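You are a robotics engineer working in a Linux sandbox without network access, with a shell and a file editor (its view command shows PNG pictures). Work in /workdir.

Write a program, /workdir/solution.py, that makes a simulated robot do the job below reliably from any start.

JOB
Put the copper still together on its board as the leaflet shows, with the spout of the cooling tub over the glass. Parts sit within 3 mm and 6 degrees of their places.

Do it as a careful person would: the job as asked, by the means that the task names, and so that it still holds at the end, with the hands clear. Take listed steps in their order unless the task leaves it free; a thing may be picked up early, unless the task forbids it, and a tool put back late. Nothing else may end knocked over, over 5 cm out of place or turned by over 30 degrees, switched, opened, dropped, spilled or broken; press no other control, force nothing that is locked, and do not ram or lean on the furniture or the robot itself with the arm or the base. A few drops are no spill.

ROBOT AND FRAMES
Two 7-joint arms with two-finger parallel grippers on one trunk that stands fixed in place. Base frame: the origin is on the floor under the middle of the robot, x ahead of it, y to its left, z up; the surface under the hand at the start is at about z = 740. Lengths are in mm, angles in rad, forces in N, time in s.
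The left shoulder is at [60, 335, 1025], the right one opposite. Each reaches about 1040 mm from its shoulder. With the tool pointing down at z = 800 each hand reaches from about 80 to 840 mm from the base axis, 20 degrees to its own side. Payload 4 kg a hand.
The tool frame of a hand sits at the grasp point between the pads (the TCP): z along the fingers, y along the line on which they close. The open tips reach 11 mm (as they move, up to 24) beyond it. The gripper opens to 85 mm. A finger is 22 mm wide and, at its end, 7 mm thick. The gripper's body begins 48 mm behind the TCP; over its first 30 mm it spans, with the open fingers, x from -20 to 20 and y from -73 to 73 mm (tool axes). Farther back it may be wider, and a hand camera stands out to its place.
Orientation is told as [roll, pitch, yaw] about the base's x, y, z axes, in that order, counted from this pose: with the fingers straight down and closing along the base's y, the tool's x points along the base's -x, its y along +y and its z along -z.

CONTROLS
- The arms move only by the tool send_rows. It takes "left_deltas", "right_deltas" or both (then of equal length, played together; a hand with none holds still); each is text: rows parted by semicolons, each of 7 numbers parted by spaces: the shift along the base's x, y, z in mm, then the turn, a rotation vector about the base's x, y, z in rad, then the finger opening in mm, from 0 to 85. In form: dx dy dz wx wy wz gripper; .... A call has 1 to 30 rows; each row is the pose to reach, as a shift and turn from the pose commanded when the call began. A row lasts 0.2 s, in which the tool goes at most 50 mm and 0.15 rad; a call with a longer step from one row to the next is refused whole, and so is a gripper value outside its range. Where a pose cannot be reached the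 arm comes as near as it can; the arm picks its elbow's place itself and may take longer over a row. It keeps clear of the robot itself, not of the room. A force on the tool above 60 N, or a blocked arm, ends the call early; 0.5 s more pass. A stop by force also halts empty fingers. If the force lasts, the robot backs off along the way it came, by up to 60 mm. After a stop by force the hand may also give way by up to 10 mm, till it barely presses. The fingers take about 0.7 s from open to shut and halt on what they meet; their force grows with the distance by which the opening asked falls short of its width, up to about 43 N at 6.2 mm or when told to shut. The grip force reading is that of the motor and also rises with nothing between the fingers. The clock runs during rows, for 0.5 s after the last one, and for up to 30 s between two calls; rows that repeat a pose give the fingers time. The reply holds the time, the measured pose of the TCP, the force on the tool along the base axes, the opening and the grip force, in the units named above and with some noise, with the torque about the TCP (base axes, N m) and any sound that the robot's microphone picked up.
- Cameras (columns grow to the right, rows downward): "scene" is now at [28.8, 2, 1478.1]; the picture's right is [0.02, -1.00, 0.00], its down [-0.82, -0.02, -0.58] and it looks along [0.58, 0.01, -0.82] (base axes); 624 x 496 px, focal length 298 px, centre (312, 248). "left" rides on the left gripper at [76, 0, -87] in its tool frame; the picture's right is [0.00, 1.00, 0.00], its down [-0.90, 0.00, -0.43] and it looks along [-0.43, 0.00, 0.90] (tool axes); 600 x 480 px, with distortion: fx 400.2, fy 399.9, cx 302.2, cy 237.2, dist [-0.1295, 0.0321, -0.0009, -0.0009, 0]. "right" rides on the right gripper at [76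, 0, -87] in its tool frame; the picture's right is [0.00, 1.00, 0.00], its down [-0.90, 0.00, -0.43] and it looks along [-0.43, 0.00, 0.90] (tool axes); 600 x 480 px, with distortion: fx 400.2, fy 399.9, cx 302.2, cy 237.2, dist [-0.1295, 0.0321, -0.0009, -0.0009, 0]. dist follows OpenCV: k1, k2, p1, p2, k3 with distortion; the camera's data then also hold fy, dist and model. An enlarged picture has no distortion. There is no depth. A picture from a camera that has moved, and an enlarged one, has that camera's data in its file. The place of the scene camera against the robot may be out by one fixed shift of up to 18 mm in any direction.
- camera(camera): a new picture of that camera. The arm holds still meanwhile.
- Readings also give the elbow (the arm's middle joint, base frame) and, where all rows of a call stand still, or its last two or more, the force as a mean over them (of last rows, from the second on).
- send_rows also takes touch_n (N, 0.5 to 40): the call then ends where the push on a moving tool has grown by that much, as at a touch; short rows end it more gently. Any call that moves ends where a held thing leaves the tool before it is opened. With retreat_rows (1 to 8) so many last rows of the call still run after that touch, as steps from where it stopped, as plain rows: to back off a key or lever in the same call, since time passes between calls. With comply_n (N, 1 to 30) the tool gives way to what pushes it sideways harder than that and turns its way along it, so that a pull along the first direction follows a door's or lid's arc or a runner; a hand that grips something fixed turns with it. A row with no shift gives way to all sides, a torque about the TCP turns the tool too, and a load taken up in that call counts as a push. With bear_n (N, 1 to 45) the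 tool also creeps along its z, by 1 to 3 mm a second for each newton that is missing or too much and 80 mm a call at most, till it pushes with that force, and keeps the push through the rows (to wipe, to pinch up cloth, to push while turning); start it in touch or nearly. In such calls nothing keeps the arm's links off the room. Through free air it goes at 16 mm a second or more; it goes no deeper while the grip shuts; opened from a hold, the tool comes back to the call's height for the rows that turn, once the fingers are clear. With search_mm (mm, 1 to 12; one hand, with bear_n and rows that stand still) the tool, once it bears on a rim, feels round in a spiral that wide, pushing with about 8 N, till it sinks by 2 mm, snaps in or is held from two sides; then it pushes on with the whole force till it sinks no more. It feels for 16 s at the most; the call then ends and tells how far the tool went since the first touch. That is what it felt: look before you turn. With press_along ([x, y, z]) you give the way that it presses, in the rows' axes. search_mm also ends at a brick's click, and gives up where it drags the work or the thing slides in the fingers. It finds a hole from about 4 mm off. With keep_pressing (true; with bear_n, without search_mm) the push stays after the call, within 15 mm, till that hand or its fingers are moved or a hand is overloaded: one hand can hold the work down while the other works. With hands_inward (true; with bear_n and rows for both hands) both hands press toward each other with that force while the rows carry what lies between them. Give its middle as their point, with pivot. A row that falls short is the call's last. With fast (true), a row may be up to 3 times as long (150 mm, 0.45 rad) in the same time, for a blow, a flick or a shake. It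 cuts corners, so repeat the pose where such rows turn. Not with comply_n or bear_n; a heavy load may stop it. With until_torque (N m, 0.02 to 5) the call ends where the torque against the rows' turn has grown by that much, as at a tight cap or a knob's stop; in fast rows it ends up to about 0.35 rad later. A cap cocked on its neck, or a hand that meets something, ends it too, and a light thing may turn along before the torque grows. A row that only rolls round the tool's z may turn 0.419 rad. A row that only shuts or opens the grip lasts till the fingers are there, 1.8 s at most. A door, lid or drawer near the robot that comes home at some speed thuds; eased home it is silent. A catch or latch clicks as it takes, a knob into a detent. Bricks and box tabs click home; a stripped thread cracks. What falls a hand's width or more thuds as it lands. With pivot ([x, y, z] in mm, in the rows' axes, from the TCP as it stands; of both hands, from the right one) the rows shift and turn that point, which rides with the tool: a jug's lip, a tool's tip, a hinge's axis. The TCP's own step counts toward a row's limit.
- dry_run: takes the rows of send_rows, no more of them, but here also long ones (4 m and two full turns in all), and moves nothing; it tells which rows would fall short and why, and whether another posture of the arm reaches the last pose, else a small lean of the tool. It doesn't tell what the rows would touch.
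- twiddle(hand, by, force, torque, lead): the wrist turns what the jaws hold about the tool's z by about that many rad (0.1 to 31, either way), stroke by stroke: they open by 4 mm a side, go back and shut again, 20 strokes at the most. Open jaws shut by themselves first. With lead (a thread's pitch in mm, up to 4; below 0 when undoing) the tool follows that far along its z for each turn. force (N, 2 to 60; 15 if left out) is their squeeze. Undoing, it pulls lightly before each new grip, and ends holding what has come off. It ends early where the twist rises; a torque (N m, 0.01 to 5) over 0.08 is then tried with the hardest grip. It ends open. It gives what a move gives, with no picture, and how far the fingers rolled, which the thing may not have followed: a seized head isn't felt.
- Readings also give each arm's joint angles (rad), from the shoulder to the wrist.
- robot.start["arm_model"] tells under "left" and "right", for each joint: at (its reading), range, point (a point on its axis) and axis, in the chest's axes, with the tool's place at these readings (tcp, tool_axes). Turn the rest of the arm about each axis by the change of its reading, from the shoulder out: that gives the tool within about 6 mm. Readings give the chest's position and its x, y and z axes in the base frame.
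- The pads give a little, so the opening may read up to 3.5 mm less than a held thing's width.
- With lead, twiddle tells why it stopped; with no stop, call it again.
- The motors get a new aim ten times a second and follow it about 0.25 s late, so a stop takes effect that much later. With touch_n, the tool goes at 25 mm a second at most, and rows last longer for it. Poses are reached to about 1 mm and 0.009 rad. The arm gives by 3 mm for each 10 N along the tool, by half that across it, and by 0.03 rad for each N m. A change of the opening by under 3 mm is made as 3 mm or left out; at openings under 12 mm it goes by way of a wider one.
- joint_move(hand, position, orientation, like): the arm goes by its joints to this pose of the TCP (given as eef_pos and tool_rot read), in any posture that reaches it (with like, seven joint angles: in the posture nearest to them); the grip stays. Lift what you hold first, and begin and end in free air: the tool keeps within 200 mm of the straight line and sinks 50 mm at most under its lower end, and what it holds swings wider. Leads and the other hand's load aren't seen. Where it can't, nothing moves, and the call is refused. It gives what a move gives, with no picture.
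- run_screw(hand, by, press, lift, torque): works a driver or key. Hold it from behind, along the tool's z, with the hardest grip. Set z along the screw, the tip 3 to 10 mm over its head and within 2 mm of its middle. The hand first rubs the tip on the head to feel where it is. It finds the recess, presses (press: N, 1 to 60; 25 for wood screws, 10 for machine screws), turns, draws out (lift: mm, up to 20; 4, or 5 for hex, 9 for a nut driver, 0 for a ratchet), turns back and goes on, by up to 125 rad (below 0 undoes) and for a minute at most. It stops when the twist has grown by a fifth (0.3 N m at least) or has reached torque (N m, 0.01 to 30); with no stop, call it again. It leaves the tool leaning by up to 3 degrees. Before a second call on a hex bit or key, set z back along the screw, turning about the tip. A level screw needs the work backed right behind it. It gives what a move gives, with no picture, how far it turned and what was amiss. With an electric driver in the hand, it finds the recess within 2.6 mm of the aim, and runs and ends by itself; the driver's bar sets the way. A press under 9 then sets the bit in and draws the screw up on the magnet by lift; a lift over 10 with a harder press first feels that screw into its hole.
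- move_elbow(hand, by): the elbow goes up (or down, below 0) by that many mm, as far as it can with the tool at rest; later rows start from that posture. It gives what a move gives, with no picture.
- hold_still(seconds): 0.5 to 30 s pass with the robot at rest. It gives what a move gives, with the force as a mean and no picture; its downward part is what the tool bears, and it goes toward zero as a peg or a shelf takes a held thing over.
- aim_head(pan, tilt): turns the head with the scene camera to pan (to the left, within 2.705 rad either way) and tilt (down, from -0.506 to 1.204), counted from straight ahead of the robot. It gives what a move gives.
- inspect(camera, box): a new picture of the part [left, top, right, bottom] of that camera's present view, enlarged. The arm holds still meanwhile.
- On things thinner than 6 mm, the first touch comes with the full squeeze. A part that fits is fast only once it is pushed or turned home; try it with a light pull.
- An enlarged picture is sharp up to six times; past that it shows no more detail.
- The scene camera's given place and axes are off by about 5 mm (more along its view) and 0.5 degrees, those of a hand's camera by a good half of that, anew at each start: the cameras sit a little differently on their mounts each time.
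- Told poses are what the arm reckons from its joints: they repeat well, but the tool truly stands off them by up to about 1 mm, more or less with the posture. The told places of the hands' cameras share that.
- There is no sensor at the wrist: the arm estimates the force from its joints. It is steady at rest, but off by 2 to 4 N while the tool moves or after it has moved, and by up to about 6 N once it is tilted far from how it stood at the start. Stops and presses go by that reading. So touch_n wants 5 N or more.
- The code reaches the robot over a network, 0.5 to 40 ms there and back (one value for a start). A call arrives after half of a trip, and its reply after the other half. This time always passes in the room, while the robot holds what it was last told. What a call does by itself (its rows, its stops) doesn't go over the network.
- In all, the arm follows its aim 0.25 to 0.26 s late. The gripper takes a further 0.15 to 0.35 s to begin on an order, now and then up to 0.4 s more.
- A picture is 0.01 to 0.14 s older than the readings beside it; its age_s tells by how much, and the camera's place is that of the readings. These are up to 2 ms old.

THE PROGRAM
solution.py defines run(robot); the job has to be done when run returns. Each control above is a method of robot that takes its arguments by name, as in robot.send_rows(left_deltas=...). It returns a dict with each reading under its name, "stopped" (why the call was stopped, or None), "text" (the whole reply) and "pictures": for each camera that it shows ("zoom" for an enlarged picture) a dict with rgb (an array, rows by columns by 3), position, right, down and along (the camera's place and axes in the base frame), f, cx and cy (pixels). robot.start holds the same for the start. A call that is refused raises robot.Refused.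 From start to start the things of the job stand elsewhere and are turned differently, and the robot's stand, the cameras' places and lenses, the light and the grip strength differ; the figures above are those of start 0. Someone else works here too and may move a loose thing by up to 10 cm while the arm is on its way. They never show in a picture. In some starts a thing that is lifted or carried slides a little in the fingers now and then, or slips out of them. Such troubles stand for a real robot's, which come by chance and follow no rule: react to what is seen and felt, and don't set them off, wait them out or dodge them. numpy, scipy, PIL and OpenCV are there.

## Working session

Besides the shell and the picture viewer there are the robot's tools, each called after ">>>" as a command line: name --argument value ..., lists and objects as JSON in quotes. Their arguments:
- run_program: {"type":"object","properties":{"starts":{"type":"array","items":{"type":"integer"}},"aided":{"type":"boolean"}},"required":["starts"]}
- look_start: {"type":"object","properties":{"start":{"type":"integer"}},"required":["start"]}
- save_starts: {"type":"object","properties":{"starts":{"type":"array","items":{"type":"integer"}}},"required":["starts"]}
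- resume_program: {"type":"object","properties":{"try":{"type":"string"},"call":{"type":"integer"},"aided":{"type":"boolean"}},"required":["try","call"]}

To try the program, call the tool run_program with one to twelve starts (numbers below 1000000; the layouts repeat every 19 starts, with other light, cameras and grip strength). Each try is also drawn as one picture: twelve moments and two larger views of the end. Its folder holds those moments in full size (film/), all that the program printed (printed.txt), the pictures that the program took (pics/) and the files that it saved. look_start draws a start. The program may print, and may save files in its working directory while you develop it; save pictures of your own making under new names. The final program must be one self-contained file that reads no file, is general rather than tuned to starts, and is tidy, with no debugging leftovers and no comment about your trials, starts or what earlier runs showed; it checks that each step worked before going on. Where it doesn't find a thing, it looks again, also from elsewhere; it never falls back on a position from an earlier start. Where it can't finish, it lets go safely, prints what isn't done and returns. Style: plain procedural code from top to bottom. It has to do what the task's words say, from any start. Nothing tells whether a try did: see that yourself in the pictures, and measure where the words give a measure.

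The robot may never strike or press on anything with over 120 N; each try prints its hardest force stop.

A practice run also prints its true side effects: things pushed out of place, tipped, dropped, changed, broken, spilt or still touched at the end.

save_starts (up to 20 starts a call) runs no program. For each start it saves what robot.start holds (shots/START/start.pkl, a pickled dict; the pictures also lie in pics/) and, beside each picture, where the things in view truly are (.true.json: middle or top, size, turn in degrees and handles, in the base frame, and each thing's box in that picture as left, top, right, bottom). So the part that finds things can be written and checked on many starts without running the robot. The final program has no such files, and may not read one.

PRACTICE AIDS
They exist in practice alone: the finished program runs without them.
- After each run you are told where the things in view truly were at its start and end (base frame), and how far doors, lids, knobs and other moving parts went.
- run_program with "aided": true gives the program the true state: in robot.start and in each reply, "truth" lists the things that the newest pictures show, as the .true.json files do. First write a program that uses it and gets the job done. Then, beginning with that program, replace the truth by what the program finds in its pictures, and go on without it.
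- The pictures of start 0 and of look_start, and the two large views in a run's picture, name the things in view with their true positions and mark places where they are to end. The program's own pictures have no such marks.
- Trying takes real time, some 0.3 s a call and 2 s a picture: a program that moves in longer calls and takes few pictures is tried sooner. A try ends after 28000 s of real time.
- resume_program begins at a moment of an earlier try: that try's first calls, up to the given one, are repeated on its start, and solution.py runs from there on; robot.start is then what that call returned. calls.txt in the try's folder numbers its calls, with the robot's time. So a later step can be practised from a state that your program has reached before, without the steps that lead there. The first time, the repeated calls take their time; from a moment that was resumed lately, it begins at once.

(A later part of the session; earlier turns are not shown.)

```bash
cd /workdir && cat src/b_vision.py src/c_motion.py
```

```text
# ---------------------------------------------------------------- matching meshes to pictures

mounts = {name: np.eye(4) for name in ("scene", "left", "right")}
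greys = {}
table = {}


def told_pose(picture):
    pose = frame(picture["position"])
    pose[:3, :3] = Rotation.from_matrix(np.c_[picture["right"], picture["down"], picture["along"]]).as_matrix()
    return pose


def slopes(smooth):
    """The products xx, xy and yy of the picture's slopes, summed over its brightness and its colours."""
    tensor = np.zeros_like(smooth)
    for mix in ((1 / 3, 1 / 3, 1 / 3), (1.2, -1.2, 0), (0.4, 0.4, -0.8)):
        tone = cv2.transform(np.log(smooth + 25), np.float32([mix]))
        gx, gy = cv2.Sobel(tone, -1, 1, 0, scale=1 / 8), cv2.Sobel(tone, -1, 0, 1, scale=1 / 8)
        for k, (a, b) in enumerate(((gx, gx), (gx, gy), (gy, gy))):
            tensor[..., k] += a * b
    return tensor


def make_view(picture, camera, blockers=(), scale=1.0):
    """What the matching needs of an undistorted picture; blockers are (mesh, pose) that may hide things in it."""
    rgb = np.asarray(picture["rgb"], np.float32)
    if scale < 1:
        rgb = cv2.resize(rgb, None, fx=scale, fy=scale, interpolation=cv2.INTER_AREA)
    rgb = cv2.GaussianBlur(rgb, (0, 0), 0.9)
    tensor = slopes(rgb)
    return dict(camera=camera, told=told_pose(picture), f=picture["f"] * scale, size=np.array(rgb.shape[1::-1]),
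                centre=np.array([picture["cx"], picture["cy"]]) * scale - 0.5, level=np.log(rgb + 6),
                tensor=tensor, grain=float(np.sqrt(np.median(tensor[..., 0] + tensor[..., 2]))),
                blockers=list(blockers), picture=picture)


def eye(view):
    return view["told"] @ mounts[view["camera"]]


def pixels(view, local):
    return view["centre"] + view["f"] * local[..., :2] / np.maximum(local[..., 2:], 1.0)


def within(view, at, border=3):
    inside = (at > border) & (at < view["size"] - 1 - border)
    return inside[..., 0] & inside[..., 1]


def sample(image, at):
    return cv2.remap(image, np.float32(at), None, cv2.INTER_LINEAR)


def facing(mesh, pose):
    """Which quads face a camera, the mesh's pose being given in that camera's frame."""
    return np.sum(mesh["normals"] * (inv(pose)[:3, 3] - mesh["points"][mesh["quads"][:, 0]]), 1) > 0


def hidden(local, bodies):
    """Which of these points, in a camera's frame, lie behind one of the (mesh, pose in that frame)."""
    ray = local[:, :2] / local[:, 2:]
    out = np.zeros(len(local), bool)
    for mesh, pose in bodies:
        middle = place(pose, mesh["middle"])
        if norm(np.cross(unit(local), middle), axis=1).min() > mesh["radius"]:
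            continue
        corner = place(pose, mesh["points"])[mesh["quads"]]
        flat = corner[..., :2] / np.maximum(corner[..., 2:], 1.0)
        low, high = flat.min(1), flat.max(1)
        keep = np.flatnonzero(facing(mesh, pose) & (corner[..., 2].min(1) > 5)
                              & (high > ray.min(0)).all(1) & (low < ray.max(0)).all(1))
        low, high = low[keep], high[keep]
        i, k = np.nonzero((ray[:, :1] > low[:, 0]) & (ray[:, :1] < high[:, 0])
                          & (ray[:, 1:] > low[:, 1]) & (ray[:, 1:] < high[:, 1]))
        k = keep[k]
        a = flat[k] - ray[i, None]
        b = np.roll(a, -1, 1)
        inside = (a[..., 0] * b[..., 1] - a[..., 1] * b[..., 0] < 1e-12).all(1)
        normal = mesh["normals"][k] @ pose[:3, :3].T
        share = np.sum(normal * corner[k, 0], 1) / np.minimum(np.sum(normal * local[i], 1), -1e-9)
        out[i[inside & ((1 - share) * local[i, 2] > 1.0)]] = True
    return out


def shown(points, mesh, pose, view, others, framed):
    """Which of these points of the mesh the view shows; unless framed, they may lie beyond its border."""
    to_eye = inv(eye(view))
    local = place(to_eye @ pose, points)
    keep = (local[:, 2] > 20) & (within(view, pixels(view, local)) | (not framed))
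    if keep.any():
        bodies = [(mesh, pose), *others, *view["blockers"]] if framed else [(mesh, pose)]
        keep[keep] = ~hidden(local[keep], [(m, to_eye @ p) for m, p in bodies])
    return keep


def outline(mesh, pose, view, others=(), count=500, framed=True):
    """Points on the edges of the mesh that this view shows, with their tangents, in the mesh's frame."""
    local = inv(eye(view)) @ pose
    front = facing(mesh, local)[mesh["sides"]]
    ends = mesh["points"][mesh["edges"][(front[:, 0] != front[:, 1]) | (mesh["sharp"] & front.any(1))]]
    flat = pixels(view, place(local, ends))
    length = np.clip(norm(flat[:, 1] - flat[:, 0], axis=1), 1e-6, 900)
    if framed:
        length *= (flat.max(1) > 0).all(1) & (flat.min(1) < view["size"]).all(1)
    total = np.cumsum(length)
    marks = np.arange(0.5, total[-1], max(2.0, total[-1] / count))
    k = np.searchsorted(total, marks)
    points = ends[k, 0] + ((total[k] - marks) / length[k])[:, None] * (ends[k, 1] - ends[k, 0])
    keep = shown(points, mesh, pose, view, others, framed)
    return points[keep], unit(ends[k, 1] - ends[k, 0])[keep]


def surface(mesh, pose, view, others=(), count=400, framed=True):
    """Spots of the mesh that this view shows, evenly spread in the picture, and what they are made of."""
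    spots, quads = mesh["spots"][:3 * count], mesh["spot_quads"][:3 * count]
    frontal = np.sum(mesh["normals"][quads] * unit((inv(pose) @ eye(view))[:3, 3] - spots), 1)
    keep = frontal > np.linspace(0.05, 1, len(spots))
    keep[keep] = shown(spots[keep], mesh, pose, view, others, framed)
    return spots[keep], mesh["stuff"][quads[keep]]


def across(view, local, points, tangents):
    """The pixels of outline points and the unit normals of the outline there."""
    at = pixels(view, place(local, points))
    along = unit(pixels(view, place(local, points + 0.1 * tangents)) - at)
    return at, np.stack([-along[:, 1], along[:, 0]], 1)


def strength(view, at, normal):
    """The slope of the picture along these normals, and from 0 to 1 how clear an edge that is."""
    xx, xy, yy = np.moveaxis(sample(view["tensor"], at), -1, 0)
    nx, ny = np.moveaxis(normal.astype(np.float32), -1, 0)
    square = nx * nx * xx + 2 * nx * ny * xy + ny * ny * yy
    slope = np.sqrt(np.maximum(square - 3 * (xx + yy - square), 0))
    return slope, slope ** 2 / (slope ** 2 + (2.0 * view["grain"] + 1e-4) ** 2) * (0.6 + 0.4 * slope / (slope + 0.04))


def edges_near(view, at, normal, span):
    """For each outline point the offsets of the four best edges along its normal, and their weights."""
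    steps = np.arange(-span - 1, span + 2.0)
    slope, clear = strength(view, at[:, None] + steps[:, None] * normal[:, None], normal[:, None])
    before, here, after = slope[:, :-2], slope[:, 1:-1], slope[:, 2:]
    weight = clear[:, 1:-1] * ((here > before) & (here >= after))
    offset = steps[1:-1] + 0.5 * (after - before) / np.maximum(2 * here - before - after, 1e-9)
    best = np.argsort(-weight, 1)[:, :4]
    weight = np.take_along_axis(weight, best, 1)
    return np.take_along_axis(offset, best, 1) * (weight > 0), weight


def fit(mesh, pose, views, slack, others=(), spans=(8, 4, 3), about=None):
    """Draws the pose onto the edges in the views, held back by the six slacks along and about a frame's axes."""
    about = pose if about is None else about
    offset, stiffness, change = inv(about) @ pose, (np.array(slack) + 1e-6) ** -2, np.zeros(6)
    for span in spans:
        rows, offsets, weights = [], [], []
        for view in views:
            points, tangents = outline(mesh, pose, view, others)
            if len(points) < 8:
                continue
            to_eye = inv(eye(view)) @ pose
            at, normal = across(view, to_eye, points, tangents)
            local = place(to_eye, points)
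            pull = np.c_[normal, -np.sum(normal * local[:, :2], 1) / local[:, 2]] * view["f"] / local[:, 2:]
            pull = pull @ (to_eye @ inv(offset))[:3, :3]
            rows.append(np.c_[pull, np.cross(place(offset, points), pull)])
            found, weight = edges_near(view, at, normal, span)
            offsets.append(found)
            weights.append(weight)
        if not rows:
            break
        rows, offsets, weights = np.vstack(rows), np.vstack(offsets), np.vstack(weights)
        step = np.zeros(6)
        for width in np.geomspace(span / 2, max(0.8, span / 5), 8):
            miss = offsets - (rows @ step)[:, None]
            trust = weights * np.exp(-0.5 * (miss / width) ** 2)
            trust /= (trust.sum(1, keepdims=True) + 0.15) * (3 * width) ** 2
            step += np.linalg.solve(rows.T @ (rows * trust.sum(1, keepdims=True)) + np.diag(stiffness),
                                    rows.T @ (trust * miss).sum(1) - (change + step) * stiffness)
        change += step
        pose = about @ frame(change[:3], change[3:]) @ offset
    return pose


def grid(low, high, step):
    return np.stack(np.meshgrid(np.arange(low[0], high[0], step), np.arange(low[1], high[1], step), [TABLE],
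                                indexing="ij"), -1)[:, :, 0]


def on_table(spots, border=0):
    return (np.abs(place(inv(table["pose"]), spots)[..., :2]) < table["half"] - border).all(-1)


def table_spots(step):
    spots = grid((50, -1000), (1200, 1000), step)
    return spots[on_table(spots)]


def learn_table(view):
    """The rectangle of the table top, from where the view shows its grey."""
    spots = grid((50, -1000), (1200, 1000), 4)
    at = pixels(view, place(inv(eye(view)), spots))
    red, light, blue = np.moveaxis(sample(view["level"], at) - greys[view["camera"]], -1, 0)
    bare = within(view, at) & (np.hypot(red - light, light - blue) < 0.11) & (light > -0.4) & (light < 0.3)
    bare = cv2.morphologyEx(bare.astype(np.uint8), cv2.MORPH_OPEN, np.ones((7, 7), np.uint8))
    labels = cv2.connectedComponents(cv2.dilate(bare, np.ones((5, 5), np.uint8)))[1] * bare
    top = labels == 1 + np.argmax(np.bincount(labels.ravel(), minlength=2)[1:])
    middle, size, angle = cv2.minAreaRect(spots[top, :2].astype(np.float32))
    table.update(pose=frame((*middle, TABLE), (0, 0, np.radians(angle))), half=np.array(size) / 2)


def learn_grey(views):
    """The colour that the table has in this camera: the commonest one where the table should be."""
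    levels = []
    for view in views:
        at = pixels(view, place(inv(eye(view)), grid((280, -480), (800, 480), 8)))
        levels.append(sample(view["level"], at)[within(view, at)])
    levels = np.vstack(levels)
    levels = levels[levels[:, 0] - levels[:, 2] <= np.percentile(levels[:, 0] - levels[:, 2], 25) + 0.2]
    greys[views[0]["camera"]] = np.median(levels, 0)


def ramp(values, low, high):
    return np.clip((values - low) / (high - low), 0, 1)


def suits(level):
    """For each stuff and each pixel, from 0 to 255, how well these colours, taken against the table's, suit it."""
    red, light, blue = np.moveaxis(level, -1, 0)
    warm, yellow = red - light, light - blue
    hue, vivid = np.degrees(np.arctan2(yellow, warm)), np.hypot(warm, yellow)
    dull, metal = 255 * ramp(vivid, 0.3, 0.18), 255 * ramp(vivid, 0.12, 0.25)
    green = cv2.GaussianBlur(yellow - 1.2 * warm, (0, 0), 1.5)
    return np.uint8([
        metal * ramp(hue, 15, 25) * ramp(hue, 56, 48),
        metal * ramp(hue, 57, 64) * ramp(hue, 98, 88),
        metal * ramp(hue, 45, 50) * ramp(hue, 70, 62),
        dull * ramp(light, -0.3, -0.5),
        dull * ramp(light, 0.1, 0.3),
        dull * ramp(light, -0.9, -0.6),
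        dull * ramp(green, 0.015, 0.045) * ramp(light, 0.55, 0.4) * ramp(light, -0.6, -0.4),
        255 * ramp(light, -0.3, -0.6) * ramp(green, 0.12, 0.25) * ramp(warm, 0.1, 0)])


def tints(view):
    if "tints" not in view:
        view["tints"] = np.hstack([suits(band - greys[view["camera"]]) for band in np.array_split(view["level"], 4)])
    return view["tints"]


def unexplained(view, others):
    """The tints without those that the known things account for."""
    layers = tints(view).copy()
    for mesh, pose in others:
        local = inv(eye(view)) @ pose
        corner = place(local, mesh["points"])[mesh["quads"]]
        keep = facing(mesh, local) & (corner[..., 2].min(1) > 20)
        for quad, stuff in zip(np.round(pixels(view, corner[keep])).astype(np.int32), mesh["stuff"][keep]):
            cv2.fillConvexPoly(layers[stuff], quad, 0)
    return layers


def tint_at(layers, at, stuff):
    _, height, width = layers.shape
    x, y = (at[..., 0] + 0.5).astype(np.int32), (at[..., 1] + 0.5).astype(np.int32)
    inside = (x >= 0) & (x < width) & (y >= 0) & (y < height)
    return layers.take(((stuff * height + y) * width + x) * inside) * inside / np.float32(255)


def shifted_pixels(view, pose, points, shifts):
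    """The pixels of the points (rows) under each shift (columns) of their pose."""
    to_eye = inv(eye(view))
    x, y, z = np.float32(place(to_eye @ pose, points).T)[:, :, None] + np.float32(to_eye[:3, :3] @ shifts.T)[:, None]
    scale = float(view["f"]) / np.maximum(z, 1)
    return cv2.merge([x * scale + float(view["centre"][0]), y * scale + float(view["centre"][1])])


def edge_scores(mesh, pose, view, shifts, others=(), framed=True):
    """How well the mesh's edges lie on the picture's, for each shift of the pose."""
    points, tangents = outline(mesh, pose, view, others, 200, framed)
    if len(points) < 12:
        return np.zeros(len(shifts))
    normal = across(view, inv(eye(view)) @ pose, points, tangents)[1][:, None]
    return np.concatenate([strength(view, shifted_pixels(view, pose, points, some), normal)[1].mean(0)
                           for some in np.array_split(shifts, len(shifts) // 2000 + 1)])


def near_outlines(view, at, bodies):
    """Which of these pixels lie close to the outline of one of the bodies."""
    lines = [np.full((1, 2), -99.0)]
    for k, (mesh, pose) in enumerate(bodies):
        points = outline(mesh, pose, view, bodies[:k] + bodies[k + 1:], 1500)[0]
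        lines.append(pixels(view, place(inv(eye(view)) @ pose, points)))
    return KDTree(np.vstack(lines)).query(at)[0] < 4


def score_in(views, mesh, pose, others, per_mm=2.5, strict=False):
    """From 0 to 1, how well the edges in the views bear out the mesh at this pose.

    A strict score leaves out the edges that the other things would make there anyway.
    """
    total, count = 0.0, 30 if strict else 10
    for view in views:
        view = rescaled(view, place(pose, mesh["middle"]), per_mm)
        points, tangents = outline(mesh, pose, view, others)
        if len(points) >= 8:
            at, normal = across(view, inv(eye(view)) @ pose, points, tangents)
            offsets, weights = edges_near(view, at, normal, 3)
            hits = (weights * np.exp(-0.5 * (offsets / 1.2) ** 2)).max(1)
            hits = hits[~near_outlines(view, at, others)] if strict else hits
            total, count = total + hits.sum(), count + len(hits)
    return total / count


def colour_in(view, mesh, pose, others):
    """How well the colours bear out the mesh at this pose, and the share of it that the view shows."""
< truncated lines 319-394 >
... tried.append(pose)
            level = frame(place(pose, mesh["middle"]))
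            slack = np.array([step, step, 4 * loose, 0.06 * loose, 0.06 * loose, 0.05])
            pose = fit(mesh, pose, [coarse], 2 * slack, others, (4, 3), level)
            fine = rescaled(view, level[:3, 3], 3.4 / step)
            pose = fit(mesh, pose, [fine], slack, others, (4, 3), level)
            colour, share = colour_in(fine, mesh, pose, others)
            fitted.append((score_in([view], mesh, pose, others, 3.4 / step) * colour * min(1.0, 1.5 * share), pose))
    return sorted(fitted, key=lambda item: -item[0])


# ---------------------------------------------------------------- the arms and the room they have

SIDES = {"left": 1, "right": -1}
DOWN = np.diag([-1.0, 1.0, -1.0])
UPPER_ARM, FOREARM, WRIST = 420.8, 314.3, 309.5
REST_JOINTS = [-0.9, 0.24, 0.3, 1.45, -0.1, 1.48, 0.95]
MAP_CORNER, MAP_SIZE, MAP_CELL = np.array([-200.0, -1200.0]), (800, 1200), 2.0

readings = {}
aims = {}  # the pose that each hand was last sent to
openings = {hand: 85.0 for hand in SIDES}
things = {}  # the pose of everything that stands or lies about
held = {}  # for a hand, the name of what it holds and the pose of that in the tool's frame
missing = {}  # for a lost thing, the point where it was last


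class Trouble(Exception):
    """A step did not go as planned and has to be taken up anew."""


class Dropped(Trouble):
    """A part has fallen and may have knocked others."""


def kind(name):
    return name.rstrip(" 12")


def mesh_of(name):
    return MESHES[kind(name)]


def bodies(*without):
    return [(mesh_of(name), pose) for name, pose in things.items() if name not in without]


def lose(name):
    missing[name] = place(things.pop(name), mesh_of(name)["middle"])


def tool_poses(positions, turns):
    """Poses of the tool, given by its turns away from pointing straight down."""
    axes = turns.as_matrix() @ DOWN
    poses = np.tile(np.eye(4), axes.shape[:-2] + (1, 1))
    poses[..., :3, :3], poses[..., :3, 3] = axes, positions
    return poses


def hand_poses(positions, angles):
    return tool_poses(positions, Rotation.from_euler("xyz", angles))


def backed(poses, by):
    return poses @ frame((0, 0, -by))


def tool(hand):
    return hand_poses(readings[hand + "_eef_pos"], readings[hand + "_tool_rot"])


def shoulder(hand):
    return np.add(readings["chest position"], (60, 335 * SIDES[hand], 0))


def posture(hand, poses):
    """With the elbow up: elbow, wrist, its span from the shoulder, its bend, its roll, and the forearm's twist."""
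    camera, ahead = poses[..., :3, 0], poses[..., :3, 2]
    wrist = poses[..., :3, 3] - WRIST * ahead
    span = norm(wrist - shoulder(hand), axis=-1, keepdims=True)
    way = (wrist - shoulder(hand)) / span
    along = np.clip((UPPER_ARM ** 2 - FOREARM ** 2 + span ** 2) / (2 * span), 0, UPPER_ARM)
    elbow = shoulder(hand) + along * way + np.sqrt(UPPER_ARM ** 2 - along ** 2) * unit(UP - way * way[..., 2:])
    back, side = unit(elbow - wrist), unit(np.cross(UP, way))
    bend = np.arccos(np.clip(-np.sum(back * ahead, -1), -1, 1))
    roll = np.arctan2(np.sum(np.cross(back, camera) * ahead, -1), -np.sum(back * camera, -1))
    twist = np.arctan2(np.sum(side * ahead, -1), np.sum(np.cross(back, side) * ahead, -1))
    return elbow, wrist, span[..., 0], bend, roll, twist


def strain(hand, poses):
    """A cost that grows toward the limits of the arm and is infinite at them."""
    span, bend, roll, twist = posture(hand, poses)[2:]
    shares = np.array([ramp(span, 670, 725), ramp(span, 330, 255), ramp(bend, 1.7, 2.0), ramp(bend, 0.6, 0.25),
                       ramp(np.abs(roll), 1.6, 2.8), ramp(np.abs(twist), 1.2, 2.3)])
    return np.where(shares.max(0) < 1, 3 * np.sum(shares ** 2, 0), np.inf)


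def map_cells(points):
    cells = ((points[..., :2] - MAP_CORNER) / MAP_CELL).astype(np.int32)
    return np.clip(cells[..., 0], 0, MAP_SIZE[0] - 1) * MAP_SIZE[1] + np.clip(cells[..., 1], 0, MAP_SIZE[1] - 1)


def height_maps(margins, *without):
    """For each margin, the height of whatever stands that near to each spot.

    The room beside and behind the table counts as taken, and so does the place around a lost thing.
    """
    spots = grid(MAP_CORNER, MAP_CORNER + MAP_CELL * np.array(MAP_SIZE), 10 * MAP_CELL)
    beside = ~on_table(spots, -90) & (spots[..., 0] > 150)
    heights = np.where(beside, np.where(spots[..., 0] > table["pose"][0, 3] + 250, 1500, TABLE + 200), TABLE)
    for name in set(missing) - set(without):
        heights[(norm((spots - missing[name])[..., :2], axis=-1) < 200) & ~beside] = TABLE + 115
    heights = np.kron(np.float32(heights), np.ones((10, 10), np.float32))
    for mesh, pose in bodies(*without):
        points = place(pose, np.vstack([mesh["spots"], mesh["points"]]))
        np.maximum.at(heights.reshape(-1), map_cells(points), np.float32(points[:, 2]))
    return [cv2.dilate(heights, cv2.getStructuringElement(cv2.MORPH_ELLIPSE, (2 * int(margin / MAP_CELL) + 1,) * 2))
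            for margin in margins]


def hand_points(closed, opened):
    """Points on the hand, in the tool's frame."""
    grip = fingers(round(closed), round(opened))
    return np.vstack([grip["points"], grip["spots"][:700], HAND["points"], HAND["spots"][:400]])


def moving_points(hand):
    """Points on the hand as it is and on what it carries, in the tool's frame."""
    points = hand_points(openings[hand], openings[hand])
    if hand not in held:
        return points
    mesh, pose = mesh_of(held[hand][0]), held[hand][1]
    return np.vstack([points, place(pose, mesh["spots"][:500]), place(pose, mesh["points"][::5])])


def rises(hand, poses, points, maps):
    """For each height map, by how much each pose would have to rise for the hand and the arm to be clear."""
    if len(poses) > 200:
        return np.hstack([rises(hand, some, points, maps) for some in np.array_split(poses, len(poses) // 100)])
    elbow, wrist = posture(hand, poses)[:2]
    share = np.linspace(0, 1, 14)[:, None]
    links = np.concatenate([wrist[:, None] + share * (elbow - wrist)[:, None],
                            elbow[:, None] + share * (shoulder(hand) - elbow[:, None])], 1)
    side = unit(np.cross(UP, wrist - shoulder(hand)))[:, None]
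    belly = [links + side * y - UP * z for y, z in ((-70, 20), (-35, 55), (0, 60), (35, 55), (70, 20))]
    every = np.concatenate([points @ np.swapaxes(poses[:, :3, :3], 1, 2) + poses[:, None, :3, 3], *belly], 1)
    cells = map_cells(every)
    return np.array([(heights.take(cells) - every[..., 2]).max(1) for heights in maps])


def lean_and_yaw(pose):
    """The tool's attitude as a level rotation vector, and the turn about the vertical that comes before it."""
    lean = unit(np.cross(pose[:3, 2], UP)) * tilt(pose, -UP)
    upright = frame(turn=-lean)[:3, :3] @ pose[:3, :3] @ DOWN
    return lean + np.arctan2(upright[1, 0], upright[0, 0]) * UP


def routes(hand, goal):
    """Ways from the hand's pose to the goal that clear all known things, the lowest first."""
    start, points, maps = aims[hand], moving_points(hand), height_maps((4, 12, 24))
    share = np.linspace(0, 1, 81)[:, None]
    line = start[:3, 3] + share * (goal[:3, 3] - start[:3, 3])
    roll_now = -SIDES[hand] * readings[hand + "_joint angles"][6]
    options = []
    for turns in (0, -1, 1):
        angles = (1 - share) * lean_and_yaw(start) + share * (lean_and_yaw(goal) + turns * TURN * UP)
        plain = tool_poses(line, Rotation.from_rotvec(angles * (1 - UP)) * Rotation.from_rotvec(angles * UP))
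        for bulge in (0, -70, -140, -220, 70, 140):
            poses = plain.copy()
            out = (posture(hand, poses)[1] - shoulder(hand))[:, :2]
            far = norm(out, axis=1, keepdims=True)
            ends = far[0] + share * (far[-1] - far[0])
            wanted = np.clip(far + bulge * np.sin(np.pi * share), np.minimum(ends, 360), np.maximum(ends, 640))
            poses[:, :2, 3] += out / far * (wanted - far)
            rolls = np.unwrap(posture(hand, poses)[4])
            if abs(rolls[-1] + TURN * np.round((roll_now - rolls[0]) / TURN)) > np.pi:
                continue
            rim = poses[:, :2] @ np.array([(90, 0, 0, 1), (-90, 0, 0, 1), (0, 0, -150, 1)]).T
            gone = np.r_[0, np.cumsum(norm(np.diff(rim, axis=0), axis=1).max(1))]
            free = np.minimum(gone, gone[-1] - gone)
            tight, middling, wide = rises(hand, poses, points, maps) + poses[:, 2, 3]
            need = np.where(free < 15, tight + 4, np.where(free < 50, middling + 15, wide + 30))
            need[[0, -1]] = np.maximum((start[2, 3], goal[2, 3]), tight[[0, -1]])
            need = np.minimum(np.maximum.accumulate(need), np.maximum.accumulate(need[::-1])[::-1])
            poses[:, 2, 3] = np.max(need - 1.5 * np.maximum(np.abs(gone - gone[:, None]) - 8, 0), 1)
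            span, bend = posture(hand, poses)[2:4]
            if span.max() < 728 and span.min() > 250 and bend.max() < 2.02:
                options.append((poses[:, 2, 3].mean() + 0.15 * abs(bulge) + 200 * ramp(bend.min(), 0.4, 0.1), poses))
    return [poses for _, poses in sorted(options, key=lambda option: option[0])]


def rows_along(start, poses, step):
    """Poses a row apart that lead from the start through the given ones."""
    poses = np.concatenate([start[None], poses])
    turns = Rotation.from_matrix(poses[:, :3, :3])
    effort = np.maximum(norm(np.diff(poses[:, :3, 3], axis=0), axis=1), (turns[1:] * turns[:-1].inv()).magnitude() * 280)
    effort = np.r_[0, np.cumsum(effort / step + 1e-6)]
    marks = np.linspace(0, effort[-1], int(np.ceil(effort[-1])) + 1)[1:]
    rows = np.tile(np.eye(4), (len(marks), 1, 1))
    rows[:, :3, :3] = Slerp(effort, turns)(marks).as_matrix()
    rows[:, :3, 3] = np.stack([np.interp(marks, effort, poses[:, k, 3]) for k in range(3)], 1)
    return rows


def rows_text(start, rows, opening):
    turns = Rotation.from_matrix(rows[:, :3, :3] @ start[:3, :3].T).as_rotvec()
    for before, turn in zip(turns, turns[1:]):
        if norm(turn - before) > np.pi:
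            turn -= TURN * unit(turn)
    numbers = np.c_[rows[:, :3, 3] - start[:3, 3], turns, np.full(len(rows), opening)]
    return ";".join(" ".join("%.4f" % number for number in row) for row in numbers)


def take_in(reply):
    """Keeps the readings, and notices when a part has left the fingers."""
    readings.update(reply)
    for hand, (name, pose) in list(held.items()):
        if "left the tool" in (reply["stopped"] or "") or readings[hand + "_gripper_width"] < openings[hand] / 2:
            del held[hand]
            aims[hand], openings[hand] = tool(hand), min(openings[hand] + 12, 85)
            missing[name] = place(tool(hand) @ pose, mesh_of(name)["middle"])
            raise Dropped("the %s slipped out of the fingers" % name)


def send(robot, hand, rows, **options):
    """Plays these rows; tells whether the last one was reached."""
    opening = 0.0 if hand in held else openings[hand]
    take_in(robot.send_rows(**{hand + "_deltas": rows_text(aims[hand], rows, opening)}, **options))
    reached = not readings["stopped"] and np.less(gap(tool(hand), rows[-1]), (5, 0.05)).all()
    aims[hand] = between(rows[-1], tool(hand), 0.15) if reached else tool(hand)
    return reached


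def pause(robot):
    take_in(robot.hold_still(seconds=0.5))


def follow(robot, hand, poses, step, **options):
    """Moves through the poses; tells whether the last one was reached."""
    rows = rows_along(aims[hand], np.reshape(poses, (-1, 4, 4)), step)
    return all(send(robot, hand, some, **options) for some in np.array_split(rows, np.ceil(len(rows) / 21)))


def rise(robot, hand, by, step=10):
    return follow(robot, hand, raised(aims[hand], by), step)


def set_fingers(robot, hand, opening):
    openings[hand] = opening
    send(robot, hand, aims[hand][None])
    pause(robot)


def cross_to(robot, hand, goal):
    """Takes the hand straight up, across over all things and down to the goal; tells whether there was a way."""
    if np.less(gap(aims[hand], goal), (0.5, 0.005)).all():
        return True
    for poses in routes(hand, goal)[:3]:
        rows = rows_along(aims[hand], np.concatenate([poses, goal[None]]), 38)
        rows = rows[np.unique(np.linspace(0, len(rows) - 1, 30).round().astype(int))]
        if "every row is in reach" in robot.dry_run(**{hand + "_deltas": rows_text(aims[hand], rows, 40)})["text"]:
            for leg in (poses[0], poses, goal):
                if leg is poses or gap(aims[hand], leg)[0] > 1:
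                    if not follow(robot, hand, leg, 26 if hand in held else 38):
                        raise Trouble("the %s hand was stopped on its way" % hand)
            return True
    return False


def ease(robot, hand):
    """Moves a hand that may stand at the limits of its arm a short and free way back into their middle."""
    start = aims[hand]
    upright = hand_poses(start[:3, 3], lean_and_yaw(start) * UP)
    ends = np.array([frame(shift) @ between(start, upright, share / max(tilt(start, -UP), 0.3))
                     for shift in shifts_within(50, 25, np.eye(3)) for share in (0, 0.15, 0.3)])
    points, maps = moving_points(hand), height_maps([2])
    allowed = max(rises(hand, start[None], points, maps).item() + 0.5, -3)
    costs = strain(hand, ends) + norm(ends[:, :3, 3] - start[:3, 3] - 30 * UP, axis=1) / 50
    for k in np.argsort(costs)[:np.isfinite(costs).sum()]:
        if rises(hand, rows_along(start, ends[k][None], 8), points, maps).max() < allowed:
            follow(robot, hand, ends[k], 5, touch_n=12)
            return


def travel(robot, hand, goal):
    """Takes the hand to the goal, if need be by way of an easy pose in front of its shoulder."""
    if cross_to(robot, hand, goal):
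        return
    easy = hand_poses((420, 300 * SIDES[hand], TABLE + 200), (0, 0, np.pi))
    easy = raised(easy, max(rises(hand, easy[None], moving_points(hand), height_maps([30])).item() + 40, 0))
    for _ in range(3):
        if cross_to(robot, hand, easy):
            break
        ease(robot, hand)
    if not cross_to(robot, hand, goal):
        raise Trouble("the %s hand has no way there" % hand)


def rest_pose(hand):
    return hand_poses((230, 700 * SIDES[hand], TABLE + 355), (0, 0, 3.4 * SIDES[hand]))


def parked(hand):
    return gap(tool(hand), rest_pose(hand))[0] < 10


def park(robot, but=None):
    """Takes the hands out of the way, and there an arm that is wound up into its easy posture."""
    for hand in SIDES:
        if hand != but and not parked(hand):
            travel(robot, hand, rest_pose(hand))
            if np.abs(np.subtract(readings[hand + "_joint angles"], REST_JOINTS)).max() > 1.4:
                take_in(robot.joint_move(hand=hand, position=readings[hand + "_eef_pos"],
                                         orientation=readings[hand + "_tool_rot"], like=REST_JOINTS))
                aims[hand] = tool(hand)
```

```bash
cd /workdir && sed -n 235,402p src/b_vision.py | sed -n 78,170p
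```

```text
            hits = hits[~near_outlines(view, at, others)] if strict else hits
            total, count = total + hits.sum(), count + len(hits)
    return total / count


def colour_in(view, mesh, pose, others):
    """How well the colours bear out the mesh at this pose, and the share of it that the view shows."""
    spots, stuff = surface(mesh, pose, view, others)
    if len(spots) < 5:
        return 0.0, 0.0
    colour = tint_at(tints(view), pixels(view, place(inv(eye(view)) @ pose, spots)), stuff).mean()
    return colour, len(spots) / len(surface(mesh, pose, view, framed=False)[0])


def rescaled(view, middle, per_mm):
    """The view at no more than so many pixels per mm at that point."""
    now = view["f"] / max(place(inv(eye(view)), middle)[2], 60)
    scale = 2 ** (np.round(2 * np.log2(per_mm / now)) / 2)
    if scale >= 1:
        return view
    if scale not in view:
        view[scale] = make_view(view["picture"], view["camera"], view["blockers"], scale)
    return view[scale]


def shifts_within(reach, step=1.2, axes=np.eye(3)[:2]):
    marks = np.arange(-np.ceil(reach / step), np.ceil(reach / step) + 1) * step
    return np.stack(np.meshgrid(*[marks] * len(axes)), -1).reshape(-1, len(axes)) @ axes


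def home_in(mesh, guesses, shifts, views, others, slack, about=None, per_mm=1.2):
    """The pose that suits the views best, starting from the best of the guesses under any of the shifts."""
    middle = place(guesses[0], mesh["middle"])
    coarse, fine = ([rescaled(view, middle, scale) for view in views] for scale in (per_mm, 4.0))
    scores = np.array([sum(edge_scores(mesh, guess, view, shifts, others) for view in coarse) for guess in guesses])
    scores = (scores + 1e-6) * (1 - 0.1 * norm(shifts, axis=1) / (norm(shifts, axis=1).max() + 1))
    k, j = np.unravel_index(np.argmax(scores), scores.shape)
    pose = frame(shifts[j]) @ guesses[k]
    for scaled, spans in ((coarse, (4, 3)), (fine, (5, 3, 3))):
        pose = fit(mesh, pose, scaled, slack, others, spans,
                   frame(place(pose, mesh["middle"])) if about is None else about)
    return pose


def search(mesh, attitudes, spots, step, view, others, loose=0):
    """The likeliest (score, pose) of the mesh in these attitudes at these spots, a step apart, the best first.

    A loose search lets the height and the tilt follow the picture as well.
    """
    spots = spots[within(view, pixels(view, place(inv(eye(view)), spots + mesh["middle"][2] * UP)))]
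    if not len(spots):
        return []
    coarse = rescaled(view, spots.mean(0), 1.7 / step)
    layers = unexplained(coarse, others)
    way = eye(view)[:3, 3] - spots.mean(0)
    width = int(2 * mesh["radius"] * coarse["f"] / norm(way)) + 3
    at = pixels(coarse, place(inv(eye(view)), spots + mesh["middle"][2] * UP))
    busy = np.uint8(255) * (coarse["tensor"][..., 0] + coarse["tensor"][..., 2] > (3 * coarse["grain"]) ** 2)
    shares = np.array([cv2.blur(layer, (width, width)) for layer in (*layers, busy)])
    plenty = [(tint_at(shares, at, stuff) > 0.03) & (tint_at(shares, at, 8) > 2 / width) for stuff in range(8)]
    found = []
    for attitude in attitudes:
        frontal = mesh["normals"][mesh["spot_quads"][:600]] @ attitude[:3, :3].T @ unit(way)
        chosen = np.flatnonzero(frontal > np.linspace(0.1, 1, 600))[:80]
        stuff = mesh["stuff"][mesh["spot_quads"][chosen]]
        left = spots[plenty[np.bincount(stuff).argmax()]]
        total = np.zeros(len(left))
        for first, last, least in ((0, 4, 0.2), (4, 16, 0.35), (16, 80, 0.45)):
            if len(left) and first < len(chosen):
                at = shifted_pixels(coarse, attitude, mesh["spots"][chosen[first:last]], left)
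                total = total + tint_at(layers, at, stuff[first:last, None]).sum(0)
                keep = total > least * len(chosen[:last])
                left, total = left[keep], total[keep]
        cells = np.floor(left[:, :2] / (0.25 * norm(way))) @ [1, 1000]
        for number in np.unique(cells):
            near, colour = left[cells == number], total[cells == number] / len(chosen)
            middle = near[np.argmax(colour)]
            scores = colour * edge_scores(mesh, frame(middle) @ attitude, coarse, near - middle, framed=False)
            found.append((scores.max(), frame(near[np.argmax(scores)]) @ attitude))
    tried, fitted = [], []
    for _, pose in sorted(found, key=lambda item: -item[0]):
        if len(tried) < 6 + 10 * loose and not any(np.less(gap(pose, other), (4 * step, 0.3)).all() for other in tried):
            tried.append(pose)
            level = frame(place(pose, mesh["middle"]))
            slack = np.array([step, step, 4 * loose, 0.06 * loose, 0.06 * loose, 0.05])
            pose = fit(mesh, pose, [coarse], 2 * slack, others, (4, 3), level)
            fine = rescaled(view, level[:3, 3], 3.4 / step)
            pose = fit(mesh, pose, [fine], slack, others, (4, 3), level)
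            colour, share = colour_in(fine, mesh, pose, others)
            fitted.append((score_in([view], mesh, pose, others, 3.4 / step) * colour * min(1.0, 1.5 * share), pose))
    return sorted(fitted, key=lambda item: -item[0])
```

```bash
cd /workdir && cat src/d_looking.py
```

```text
# ---------------------------------------------------------------- looking

# The leaflet's order. For each part: its place on the board, its turns there in degrees (none for a round part),
# how deep it goes in, and the part that then comes over it.
SEATS = {
    "burner": ((-95, 0, 18), (), 6, "boiler"),
    "tripod 1": ((-95, 0, 18), (90, 210, 330), 8, "boiler"),
    "tripod 2": ((55, 0, 18), (60, 180, 300), 8, "tub"),
    "boiler": ((-95, 0, 64.5), (), 7, "head"),
    "sieve": ((-95, 0, 134), (), 16.5, "head"),
    "head": ((-95, 0, 140.5), (), 10, "neck"),
    "glass": ((133, 0, 18), (), 5, "tub"),
    "tub": ((55, 0, 64.5), (0,), 7, "coil"),
    "coil": ((55, 0, 76.7), (0,), 69.4, "neck"),
    "neck": ((-20, 0, 168.4), (0,), 12.3, "thermometer"),
    "thermometer": ((-69, 0, 255.8), (0,), 13, None)}
# What to search for, large things first: the step in mm, the turns to try, and the score that counts as found.
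SEARCHES = {
    "board": (6, range(0, 360, 5), 0.3), "leaflet": (10, range(-135, -44, 3), 0.2),
    "bottle 1": (6, [0], 0.18), "bottle 2": (6, [0], 0.18),
    "pipe rest": (4, range(0, 360, 6), 0.34), "thermometer rest": (3, range(0, 90, 15), 0.34),
    "tub": (3, [0], 0.35), "boiler": (3, [0], 0.35), "coil": (3, range(0, 360, 90), 0.35), "head": (3, [0], 0.35),
    "neck": (3, range(0, 360, 4), 0.35), "tripod 1": (3, range(0, 120, 10), 0.35),
    "tripod 2": (3, range(0, 120, 10), 0.35), "burner": (2.5, [0], 0.42), "sieve": (2.5, [0], 0.35),
    "thermometer": (2.5, [0], 0.42), "glass": (2.5, [0], 0.32)}
TALL = ("leaflet", "bottle 1", "bottle 2")
# Parts that may stand in a rest, and how high above the table they are then.
RESTS = {"neck": ("pipe rest", 8.0), "thermometer": ("thermometer rest", 5.2)}
# The turns about its own axis to try for a part that has fallen over and is not round.
TUMBLES = {"tripod": (0, 30, 60, 90), "coil": (0, 90, 180, 270), "neck": (-20, 0, 20, 160, 180, 200)}
EVERY_TURN = range(0, 360, 15)
SEEN, WELL_SEEN = 0.33, 0.42
# How far each camera may sit off its told place, along and about its axes.
MOUNT_SLACKS = {"scene": [12] * 3 + [0.008] * 3, "left": [3] * 3 + [0.005] * 3, "right": [3] * 3 + [0.005] * 3}

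lenses = {}
built = []


def seats(name, degrees=None):
    """The poses in which the part belongs on the board."""
    return turned(things["board"] @ frame(SEATS[name][0]), degrees or SEATS[name][1] or EVERY_TURN)


def in_place(name, leeway=1.0):
    distance, angle = min((gap(seat, things[name]) for seat in seats(name)), key=lambda pair: pair[1])
    return distance < 2.7 * leeway and (angle if SEATS[name][1] else tilt(things[name])) < 0.08 * leeway


def scene_view(robot):
    """The whole table from the head, put together from enlarged pictures."""
    park(robot)
    whole = robot.camera(camera="scene")["pictures"]["scene"]
    centre, size, f = np.array([whole["cx"], whole["cy"]]), np.array(whole["rgb"].shape[1::-1]), 900.0
    low = np.maximum(centre + whole["f"] * np.array([-1.15, -0.62]), 0)
    high = np.minimum(centre + whole["f"] * np.array([1.15, 0.46]), size)
    zoom = f / whole["f"]
    rgb = np.zeros((*((high - low) * zoom).astype(int)[::-1], 3), np.uint8)
    centre = (centre - low) * zoom
    counts = np.ceil((high - low) * zoom / size - 0.15).astype(int)
    xs, ys = (np.linspace(low[k], high[k], counts[k] + 1) for k in (0, 1))
    boxes = [np.clip((x0 - 2, y0 - 2, x1 + 3, y1 + 3), 0, np.tile(size, 2)).astype(int).tolist()
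             for x0, x1 in zip(xs, xs[1:]) for y0, y1 in zip(ys, ys[1:])]
    for tile in [whole] + [robot.inspect(camera="scene", box=edges)["pictures"]["zoom"] for edges in boxes]:
        scale = f / tile["f"]
        shift = centre - 0.5 - scale * (np.array([tile["cx"], tile["cy"]]) - 0.5)
        cv2.warpAffine(np.ascontiguousarray(tile["rgb"]), np.c_[scale * np.eye(2), shift], rgb.shape[1::-1], rgb,
                       cv2.INTER_CUBIC, cv2.BORDER_TRANSPARENT)
    return make_view(dict(whole, rgb=rgb, f=f, cx=centre[0], cy=centre[1]), "scene")


def hand_view(robot, hand, points=None):
    """A picture from the hand, enlarged to these points if any are given."""
    pause(robot)
    lens = lenses[hand]
    size = np.array(lens["rgb"].shape[1::-1])
    middle, half = size / 2, size / 2
    if points is not None:
        local = place(inv(tool(hand) @ lens["mount"] @ mounts[hand]), points)
        ray = np.clip(local[:, :2] / np.maximum(local[:, 2:], 10), -1, 1)
        square = np.sum(ray ** 2, 1, keepdims=True)
        at = lens["f"] * ray * (1 + lens["dist"][0] * square + lens["dist"][1] * square ** 2) + (lens["cx"], lens["cy"])
        low, high = np.clip([at.min(0), at.max(0)], 0, size)
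        half = half * np.clip(np.max((high - low + 50) / size), 0.25, 1)
        middle = np.clip((low + high) / 2, half, size - half)
    reply = robot.inspect(camera=hand, box=np.r_[middle - half, middle + half].round().astype(int).tolist())
    width = round(readings[hand + "_gripper_width"])
    view = make_view(reply["pictures"]["zoom"], hand, [(fingers(max(width - 1, 0), width + 2), tool(hand))])
    if hand not in greys:
        learn_grey([view])
    return view


def viewpoint(hand, target, distance, roll, maps):
    """The cost and the pose of the easiest look at the target, with the wrist's roll near the given one."""
    yaws, leans = np.meshgrid(np.radians(EVERY_TURN), np.linspace(-0.6, 0.6, 7))
    poses = hand_poses((0, 0, 0), np.stack([0 * yaws, leans, yaws], -1).reshape(-1, 3))
    poses[:, :3, 3] = target - place(poses @ lenses[hand]["mount"], distance * unit(np.array([0, -0.12, 1])))
    lift = np.maximum(rises(hand, poses, hand_points(85, 85), maps)[0] + 30, 0)
    poses[:, 2, 3] += lift
    cost = strain(hand, poses) + 6 * (leans.ravel() + 0.2) ** 2 + lift / 20 + 3 * (posture(hand, poses)[4] - roll) ** 2
    return cost.min() + norm(tool(hand)[:2, 3] - target[:2]) / 300, hand, poses[np.argmin(cost)]


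def look_at(robot, target, distance, roll, points=None, hands=tuple(SIDES)):
    """A view of the target from the better placed hand, or None if neither gets there."""
    maps = height_maps([30])
    options = [viewpoint(hand, target, distance, roll, maps) for hand in hands]
    for cost, hand, pose in sorted(options, key=lambda option: option[0]):
        if np.isfinite(cost):
            park(robot, but=hand)
            if cross_to(robot, hand, pose):
                return hand_view(robot, hand, points)
    return None


def track(name, view, reach, degrees=(0,)):
    """Corrects the place and the turn of a thing that is about where it should be; tells whether it was seen."""
    mesh, others = mesh_of(name), bodies(name)
    pose = home_in(mesh, turned(things[name], degrees), shifts_within(reach), [view], others, (2, 2, 0, 0, 0, 0.03))
    if score_in([view], mesh, pose, others) < SEEN:
        return False
    things[name] = pose
    return True


def track_still(view, others):
    """Corrects the pose of the board with all that is built on it, and returns that correction."""
    board = things["board"]
    whole = join(MESHES["board"], *[moved(mesh_of(name), inv(board) @ things[name]) for name in built])
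    others = [*others, *bodies("board", *built)]
    for reach, degrees in ((5, [0]), (105, range(-20, 21, 2))):
        pose = home_in(whole, turned(board, degrees), shifts_within(reach), [view], others, (2, 2, 0, 0, 0, 0.01))
        if score_in([view], whole, pose, others) > 0.27:
            for name in ["board"] + built:
                things[name] = pose @ inv(board) @ things[name]
            return pose @ inv(board)
    raise Trouble("the board is not where it was")


def resting_spots(step, middle, radius, levels=(0, 18, 40, 65, 90, 115, 140, 170, 200, 230, 260)):
    """Spots on the table around a point, and in layers over it where there is something to lie on or in."""
    spots = table_spots(step)
    spots = spots[norm((spots - middle)[:, :2], axis=1) < radius]
    tops = height_maps([20], *TALL, *missing)[0].take(map_cells(spots))
    return np.vstack([spots[tops > TABLE + level - 10] + level * UP for level in levels])


def search_upright(name, view, spots):
    """The pose of a thing that stands upright at one of these spots, or None."""
    step, degrees, least = SEARCHES[name]
    found = search(mesh_of(name), turned(np.eye(4), degrees), spots, step, view, bodies(name))
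    if not found or found[0][0] < least:
        return None
    pose = found[0][1]
    rest, height = RESTS.get(name, (None, 0))
    if rest in things and gap(things[rest], pose)[0] < 25:
        pose[:3, 3] = things[rest][:3, 3] + height * UP
    return pose


def search_fallen(name, view, middle, radius):
    """The likeliest poses of a part that may lie in any way around this point."""
    mesh, step, spins = mesh_of(name), SEARCHES[name][0], TUMBLES.get(kind(name), [0])
    attitudes = []
    for lean in np.radians(range(0, 181, 15)):
        count = 40 if name == "neck" else int(24 * np.sin(lean)) + 1
        for own in np.radians(spins):
            pose = lying(mesh, frame(turn=(lean, 0, 0)) @ spin(own))
            attitudes += [spin(yaw) @ pose for yaw in np.linspace(0, TURN, count, endpoint=False)]
    found = search(mesh, attitudes, resting_spots(step, middle, radius), step, view, bodies(name), loose=1)
    return [pose for score, pose in found[:4] if score > 0.18]


def read_mark(name, views):
    """Turns a part about its own axis so that its mark lies where the views show it; tells whether that was clear."""
    if kind(name) not in MARKS:
        return True
    mesh, mark = mesh_of(name), MARKS[kind(name)]
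    period = 360 // len(SEATS[name][1])
    degrees = np.arange(0, period, 2)
    per_mm = 60 / norm(mark["points"][:, :2], axis=1).mean()
    others = [(other, pose) for other, pose in bodies(name) if gap(pose, things[name])[0] < 150 + other["radius"]]
    poses = [things[name] @ spin(angle) for angle in np.radians(degrees)]
    scores = np.array([score_in(views, mark, pose, [(mesh, pose), *others], per_mm) for pose in poses])
    best = np.argmax(scores)
    rival = scores[np.abs((degrees - degrees[best] + period / 2) % period - period / 2) > 24].max()
    if scores[best] > 0.25:
        things[name] = fit(mesh, poses[best], views, (1, 1, 0, 0, 0, 0.02), others, (5, 3))
    return scores[best] > max(2 * rival, 0.3)


def stand_upright(name, views):
    """Takes a part to stand exactly upright on the table, the board, its rest or its seat, if it nearly does."""
    pose = things[name].copy()
    floors = TABLE + np.array([0, 18, RESTS.get(name, (None, 0))[1], SEATS[name][0][2]])
    floor = floors[np.argmin(np.abs(floors - pose[2, 3]))]
    if tilt(pose) > 0.05 or abs(floor - pose[2, 3]) > 3:
        return False
    middle = place(pose, mesh_of(name)["middle"])
    pose = spin(np.arctan2(pose[1, 0], pose[0, 0]))
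    pose[:3, 3] = np.r_[(middle - place(pose, mesh_of(name)["middle"]))[:2], floor]
    things[name] = home_in(mesh_of(name), [pose], shifts_within(2), views, bodies(name), (2, 2, 0, 0, 0, 0.02))
    return True


def examine(robot, name, guesses=()):
    """Measures a part from close by, from more sides unless one is enough; tells whether it is there."""
    mesh, first, views, score = mesh_of(name), things[name], [], 0.0
    turn_known = name == "coil" and name not in missing and in_place(name, 2)  # its mark is faint inside the tub
    for roll in (None, 0, 2.1, -2.1):
        middle = place(things[name], mesh["middle"])
        around = middle + shifts_within(mesh["radius"] + 5, mesh["radius"] + 5, np.vstack([np.eye(3)[:2], 0.5 * UP]))
        near = [hand for hand in SIDES if norm(place(inv(tool(hand)), middle) - (0, 0, 90)) < 65]
        if roll is None:
            view = hand_view(robot, near[0], corners(mesh, things[name])) if near else None
        else:
            view = look_at(robot, middle, 200 + mesh["radius"], roll, around)
        if view is None:
            continue
        views.append(view)
        others, slack = bodies(name), (3, 3, 3, 0.05, 0.05, 0.05)
        guesses = [things[name], *guesses]
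        if len(views) == 1:
            shifts, per_mm = shifts_within(4 if roll is None else 20), 1.2
        else:
            shifts, per_mm = shifts_within(18, 2, np.eye(3)), 0.75
            if score < 0.55 and (name in missing or score < SEEN):
                guesses += search_fallen(name, view, middle, 50)
        poses = [home_in(mesh, [guess], shifts, views, others, slack, per_mm=per_mm) for guess in guesses]
        poses.append(home_in(mesh, [first], shifts_within(2), views, others, slack))
        scores = [score_in(views, mesh, pose, others, strict=True) for pose in poses]
        score, guesses = max(scores), [poses[k] for k in np.argsort(scores)[-2:-5:-1]]
        if score < 0.2 and name not in missing:
            break
        things[name] = poses[np.argmax(scores)]
        if score > SEEN:
            upright = stand_upright(name, views)
            if (turn_known or read_mark(name, views)) and upright and score > WELL_SEEN:
                break
    if score < SEEN:
        lose(name)
        return False
    missing.pop(name, None)
    return True


def wide_views(robot, last):
    """Views to search in: from three sides around a point, from the head, and then from all over the table."""
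    for roll in (0, 2.1, -2.1):
        yield look_at(robot, np.r_[last[:2], TABLE + 30], 420, roll), last, 250
    yield scene_view(robot), last, 2000
    for spot in sorted(table_spots(250), key=lambda spot: norm(spot - last)):
        yield look_at(robot, spot, 420, 0), spot, 250


def find(robot, name):
    """Looks for a lost part until it is found: in its seat, standing about, or fallen over."""
    mesh, last = mesh_of(name), missing[name]
    for view, middle, radius in wide_views(robot, last):
        for way in ("standing", "seated", "fallen") if view else ():
            if way == "standing":
                pose = search_upright(name, view, resting_spots(SEARCHES[name][0], middle, radius, (0, 18)))
                guesses = [] if pose is None else [pose]
            elif way == "seated":
                pose = home_in(mesh, seats(name)[:1], shifts_within(3), [view], bodies(name), (2, 2, 0, 0, 0, 0.03))
                guesses = [pose] if score_in([view], mesh, pose, bodies(name), strict=True) > SEEN else []
            else:
                guesses = search_fallen(name, view, middle, radius)
            if guesses:
                things[name] = guesses[0]
                missing[name] = place(guesses[0], mesh["middle"])
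                if examine(robot, name, guesses[1:]):
                    return
                missing[name] = last
    raise Trouble("the %s is nowhere to be seen" % name)


def review(robot):
    """The parts that the head should see and does not see where they are thought to be."""
    scene, doubtful = scene_view(robot), []
    for name in SEATS:
        if name in things and colour_in(scene, mesh_of(name), things[name], bodies(name))[1] > 0.4:
            mesh, others = mesh_of(name), bodies(name)
            pose = home_in(mesh, [things[name]], shifts_within(5), [scene], others, (2, 2, 1, 0, 0, 0.02))
            if score_in([scene], mesh, pose, others) < SEEN:
                doubtful.append(name)
    return doubtful


def reconcile(sightings):
    """Sets the cameras' mounts and the board's pose so that they agree with each (view, board's pose in it)."""
    board, first, matches = MESHES["board"], things["board"], []
    for view, pose in sightings:
        pose = fit(board, pose, [view], (4, 4, 4, 0.012, 0.012, 0.012), bodies("board"), (5, 3, 3))
        points = outline(board, pose, view, count=80)[0]
        matches.append((view, points, pixels(view, place(inv(eye(view)) @ pose, points))))
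    slacks = np.array([*MOUNT_SLACKS.values(), (30, 30, 0, 0, 0, 0.1)])

    def misses(amounts):
        *changes, shift = [frame(row[:3], row[3:]) for row in amounts.reshape(-1, 6) * slacks]
        mounts.update(zip(MOUNT_SLACKS, changes))
        things["board"] = first @ shift
        return np.concatenate([amounts] + [np.ravel(pixels(view, place(inv(eye(view)) @ first @ shift, points)) - at)
                                           for view, points, at in matches])

    misses(least_squares(misses, np.zeros(slacks.size), loss="soft_l1", f_scale=2).x)


def calibrate(robot, scene):
    """Corrects all three cameras' mounts from pictures of the board taken with the hands turned several ways."""
    sightings, before = [(scene, things["board"])], eye(scene)
    for hand, side in SIDES.items():
        for roll, along in zip(side * np.array([-2.1, -0.7, 0.7, 2.1]), (90, -90, 90, -90)):
            view = look_at(robot, place(things["board"], (along, 0, 18)), 260, roll, hands=[hand])
            if view and track("board", view, 18 if sightings[1:] else 45, (-3, -1.5, 0, 1.5, 3)):
                sightings.append((view, things["board"]))
        if sightings[-1][0]["camera"] == hand:
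            learn_grey([view for view, _ in sightings if view["camera"] == hand])
    if not sightings[1:]:
        raise Trouble("the hands do not see the board")
    reconcile(sightings)
    for name, pose in things.items():
        if name != "board":
            lens, middle = eye(scene)[:3, 3], place(pose, mesh_of(name)["middle"])
            ray = place(eye(scene) @ inv(before), middle) - lens
            things[name] = frame(lens + ray * (middle[2] - lens[2]) / ray[2] - middle) @ pose
    for name in things:
        if name not in ("board", *TALL):
            track(name, scene, 5)


def survey(robot):
    """Finds the table and all things on it."""
    table.update(pose=frame((600, 0, TABLE)), half=np.array([600, 1200]))
    for hand in SIDES:
        rise(robot, hand, max(rest_pose(hand)[2, 3] - tool(hand)[2, 3], 0), 38)
    for pan, down in ((0.0, 0.98), (0.15, 0.9), (-0.15, 1.05)):
        readings.update(robot.aim_head(pan=pan, tilt=down))
        scene = scene_view(robot)
        if "scene" not in greys:
            learn_grey([scene])
            learn_table(scene)
        for name in [name for name in SEARCHES if name not in things]:
            pose = search_upright(name, scene, table_spots(SEARCHES[name][0]))
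            if pose is not None:
                things[name] = pose
        if len(things) == len(SEARCHES):
            break
    if "board" not in things:
        raise Trouble("the board is nowhere to be seen")
    missing.update({name: things["board"][:3, 3] for name in SEATS if name not in things})
    calibrate(robot, scene)
```

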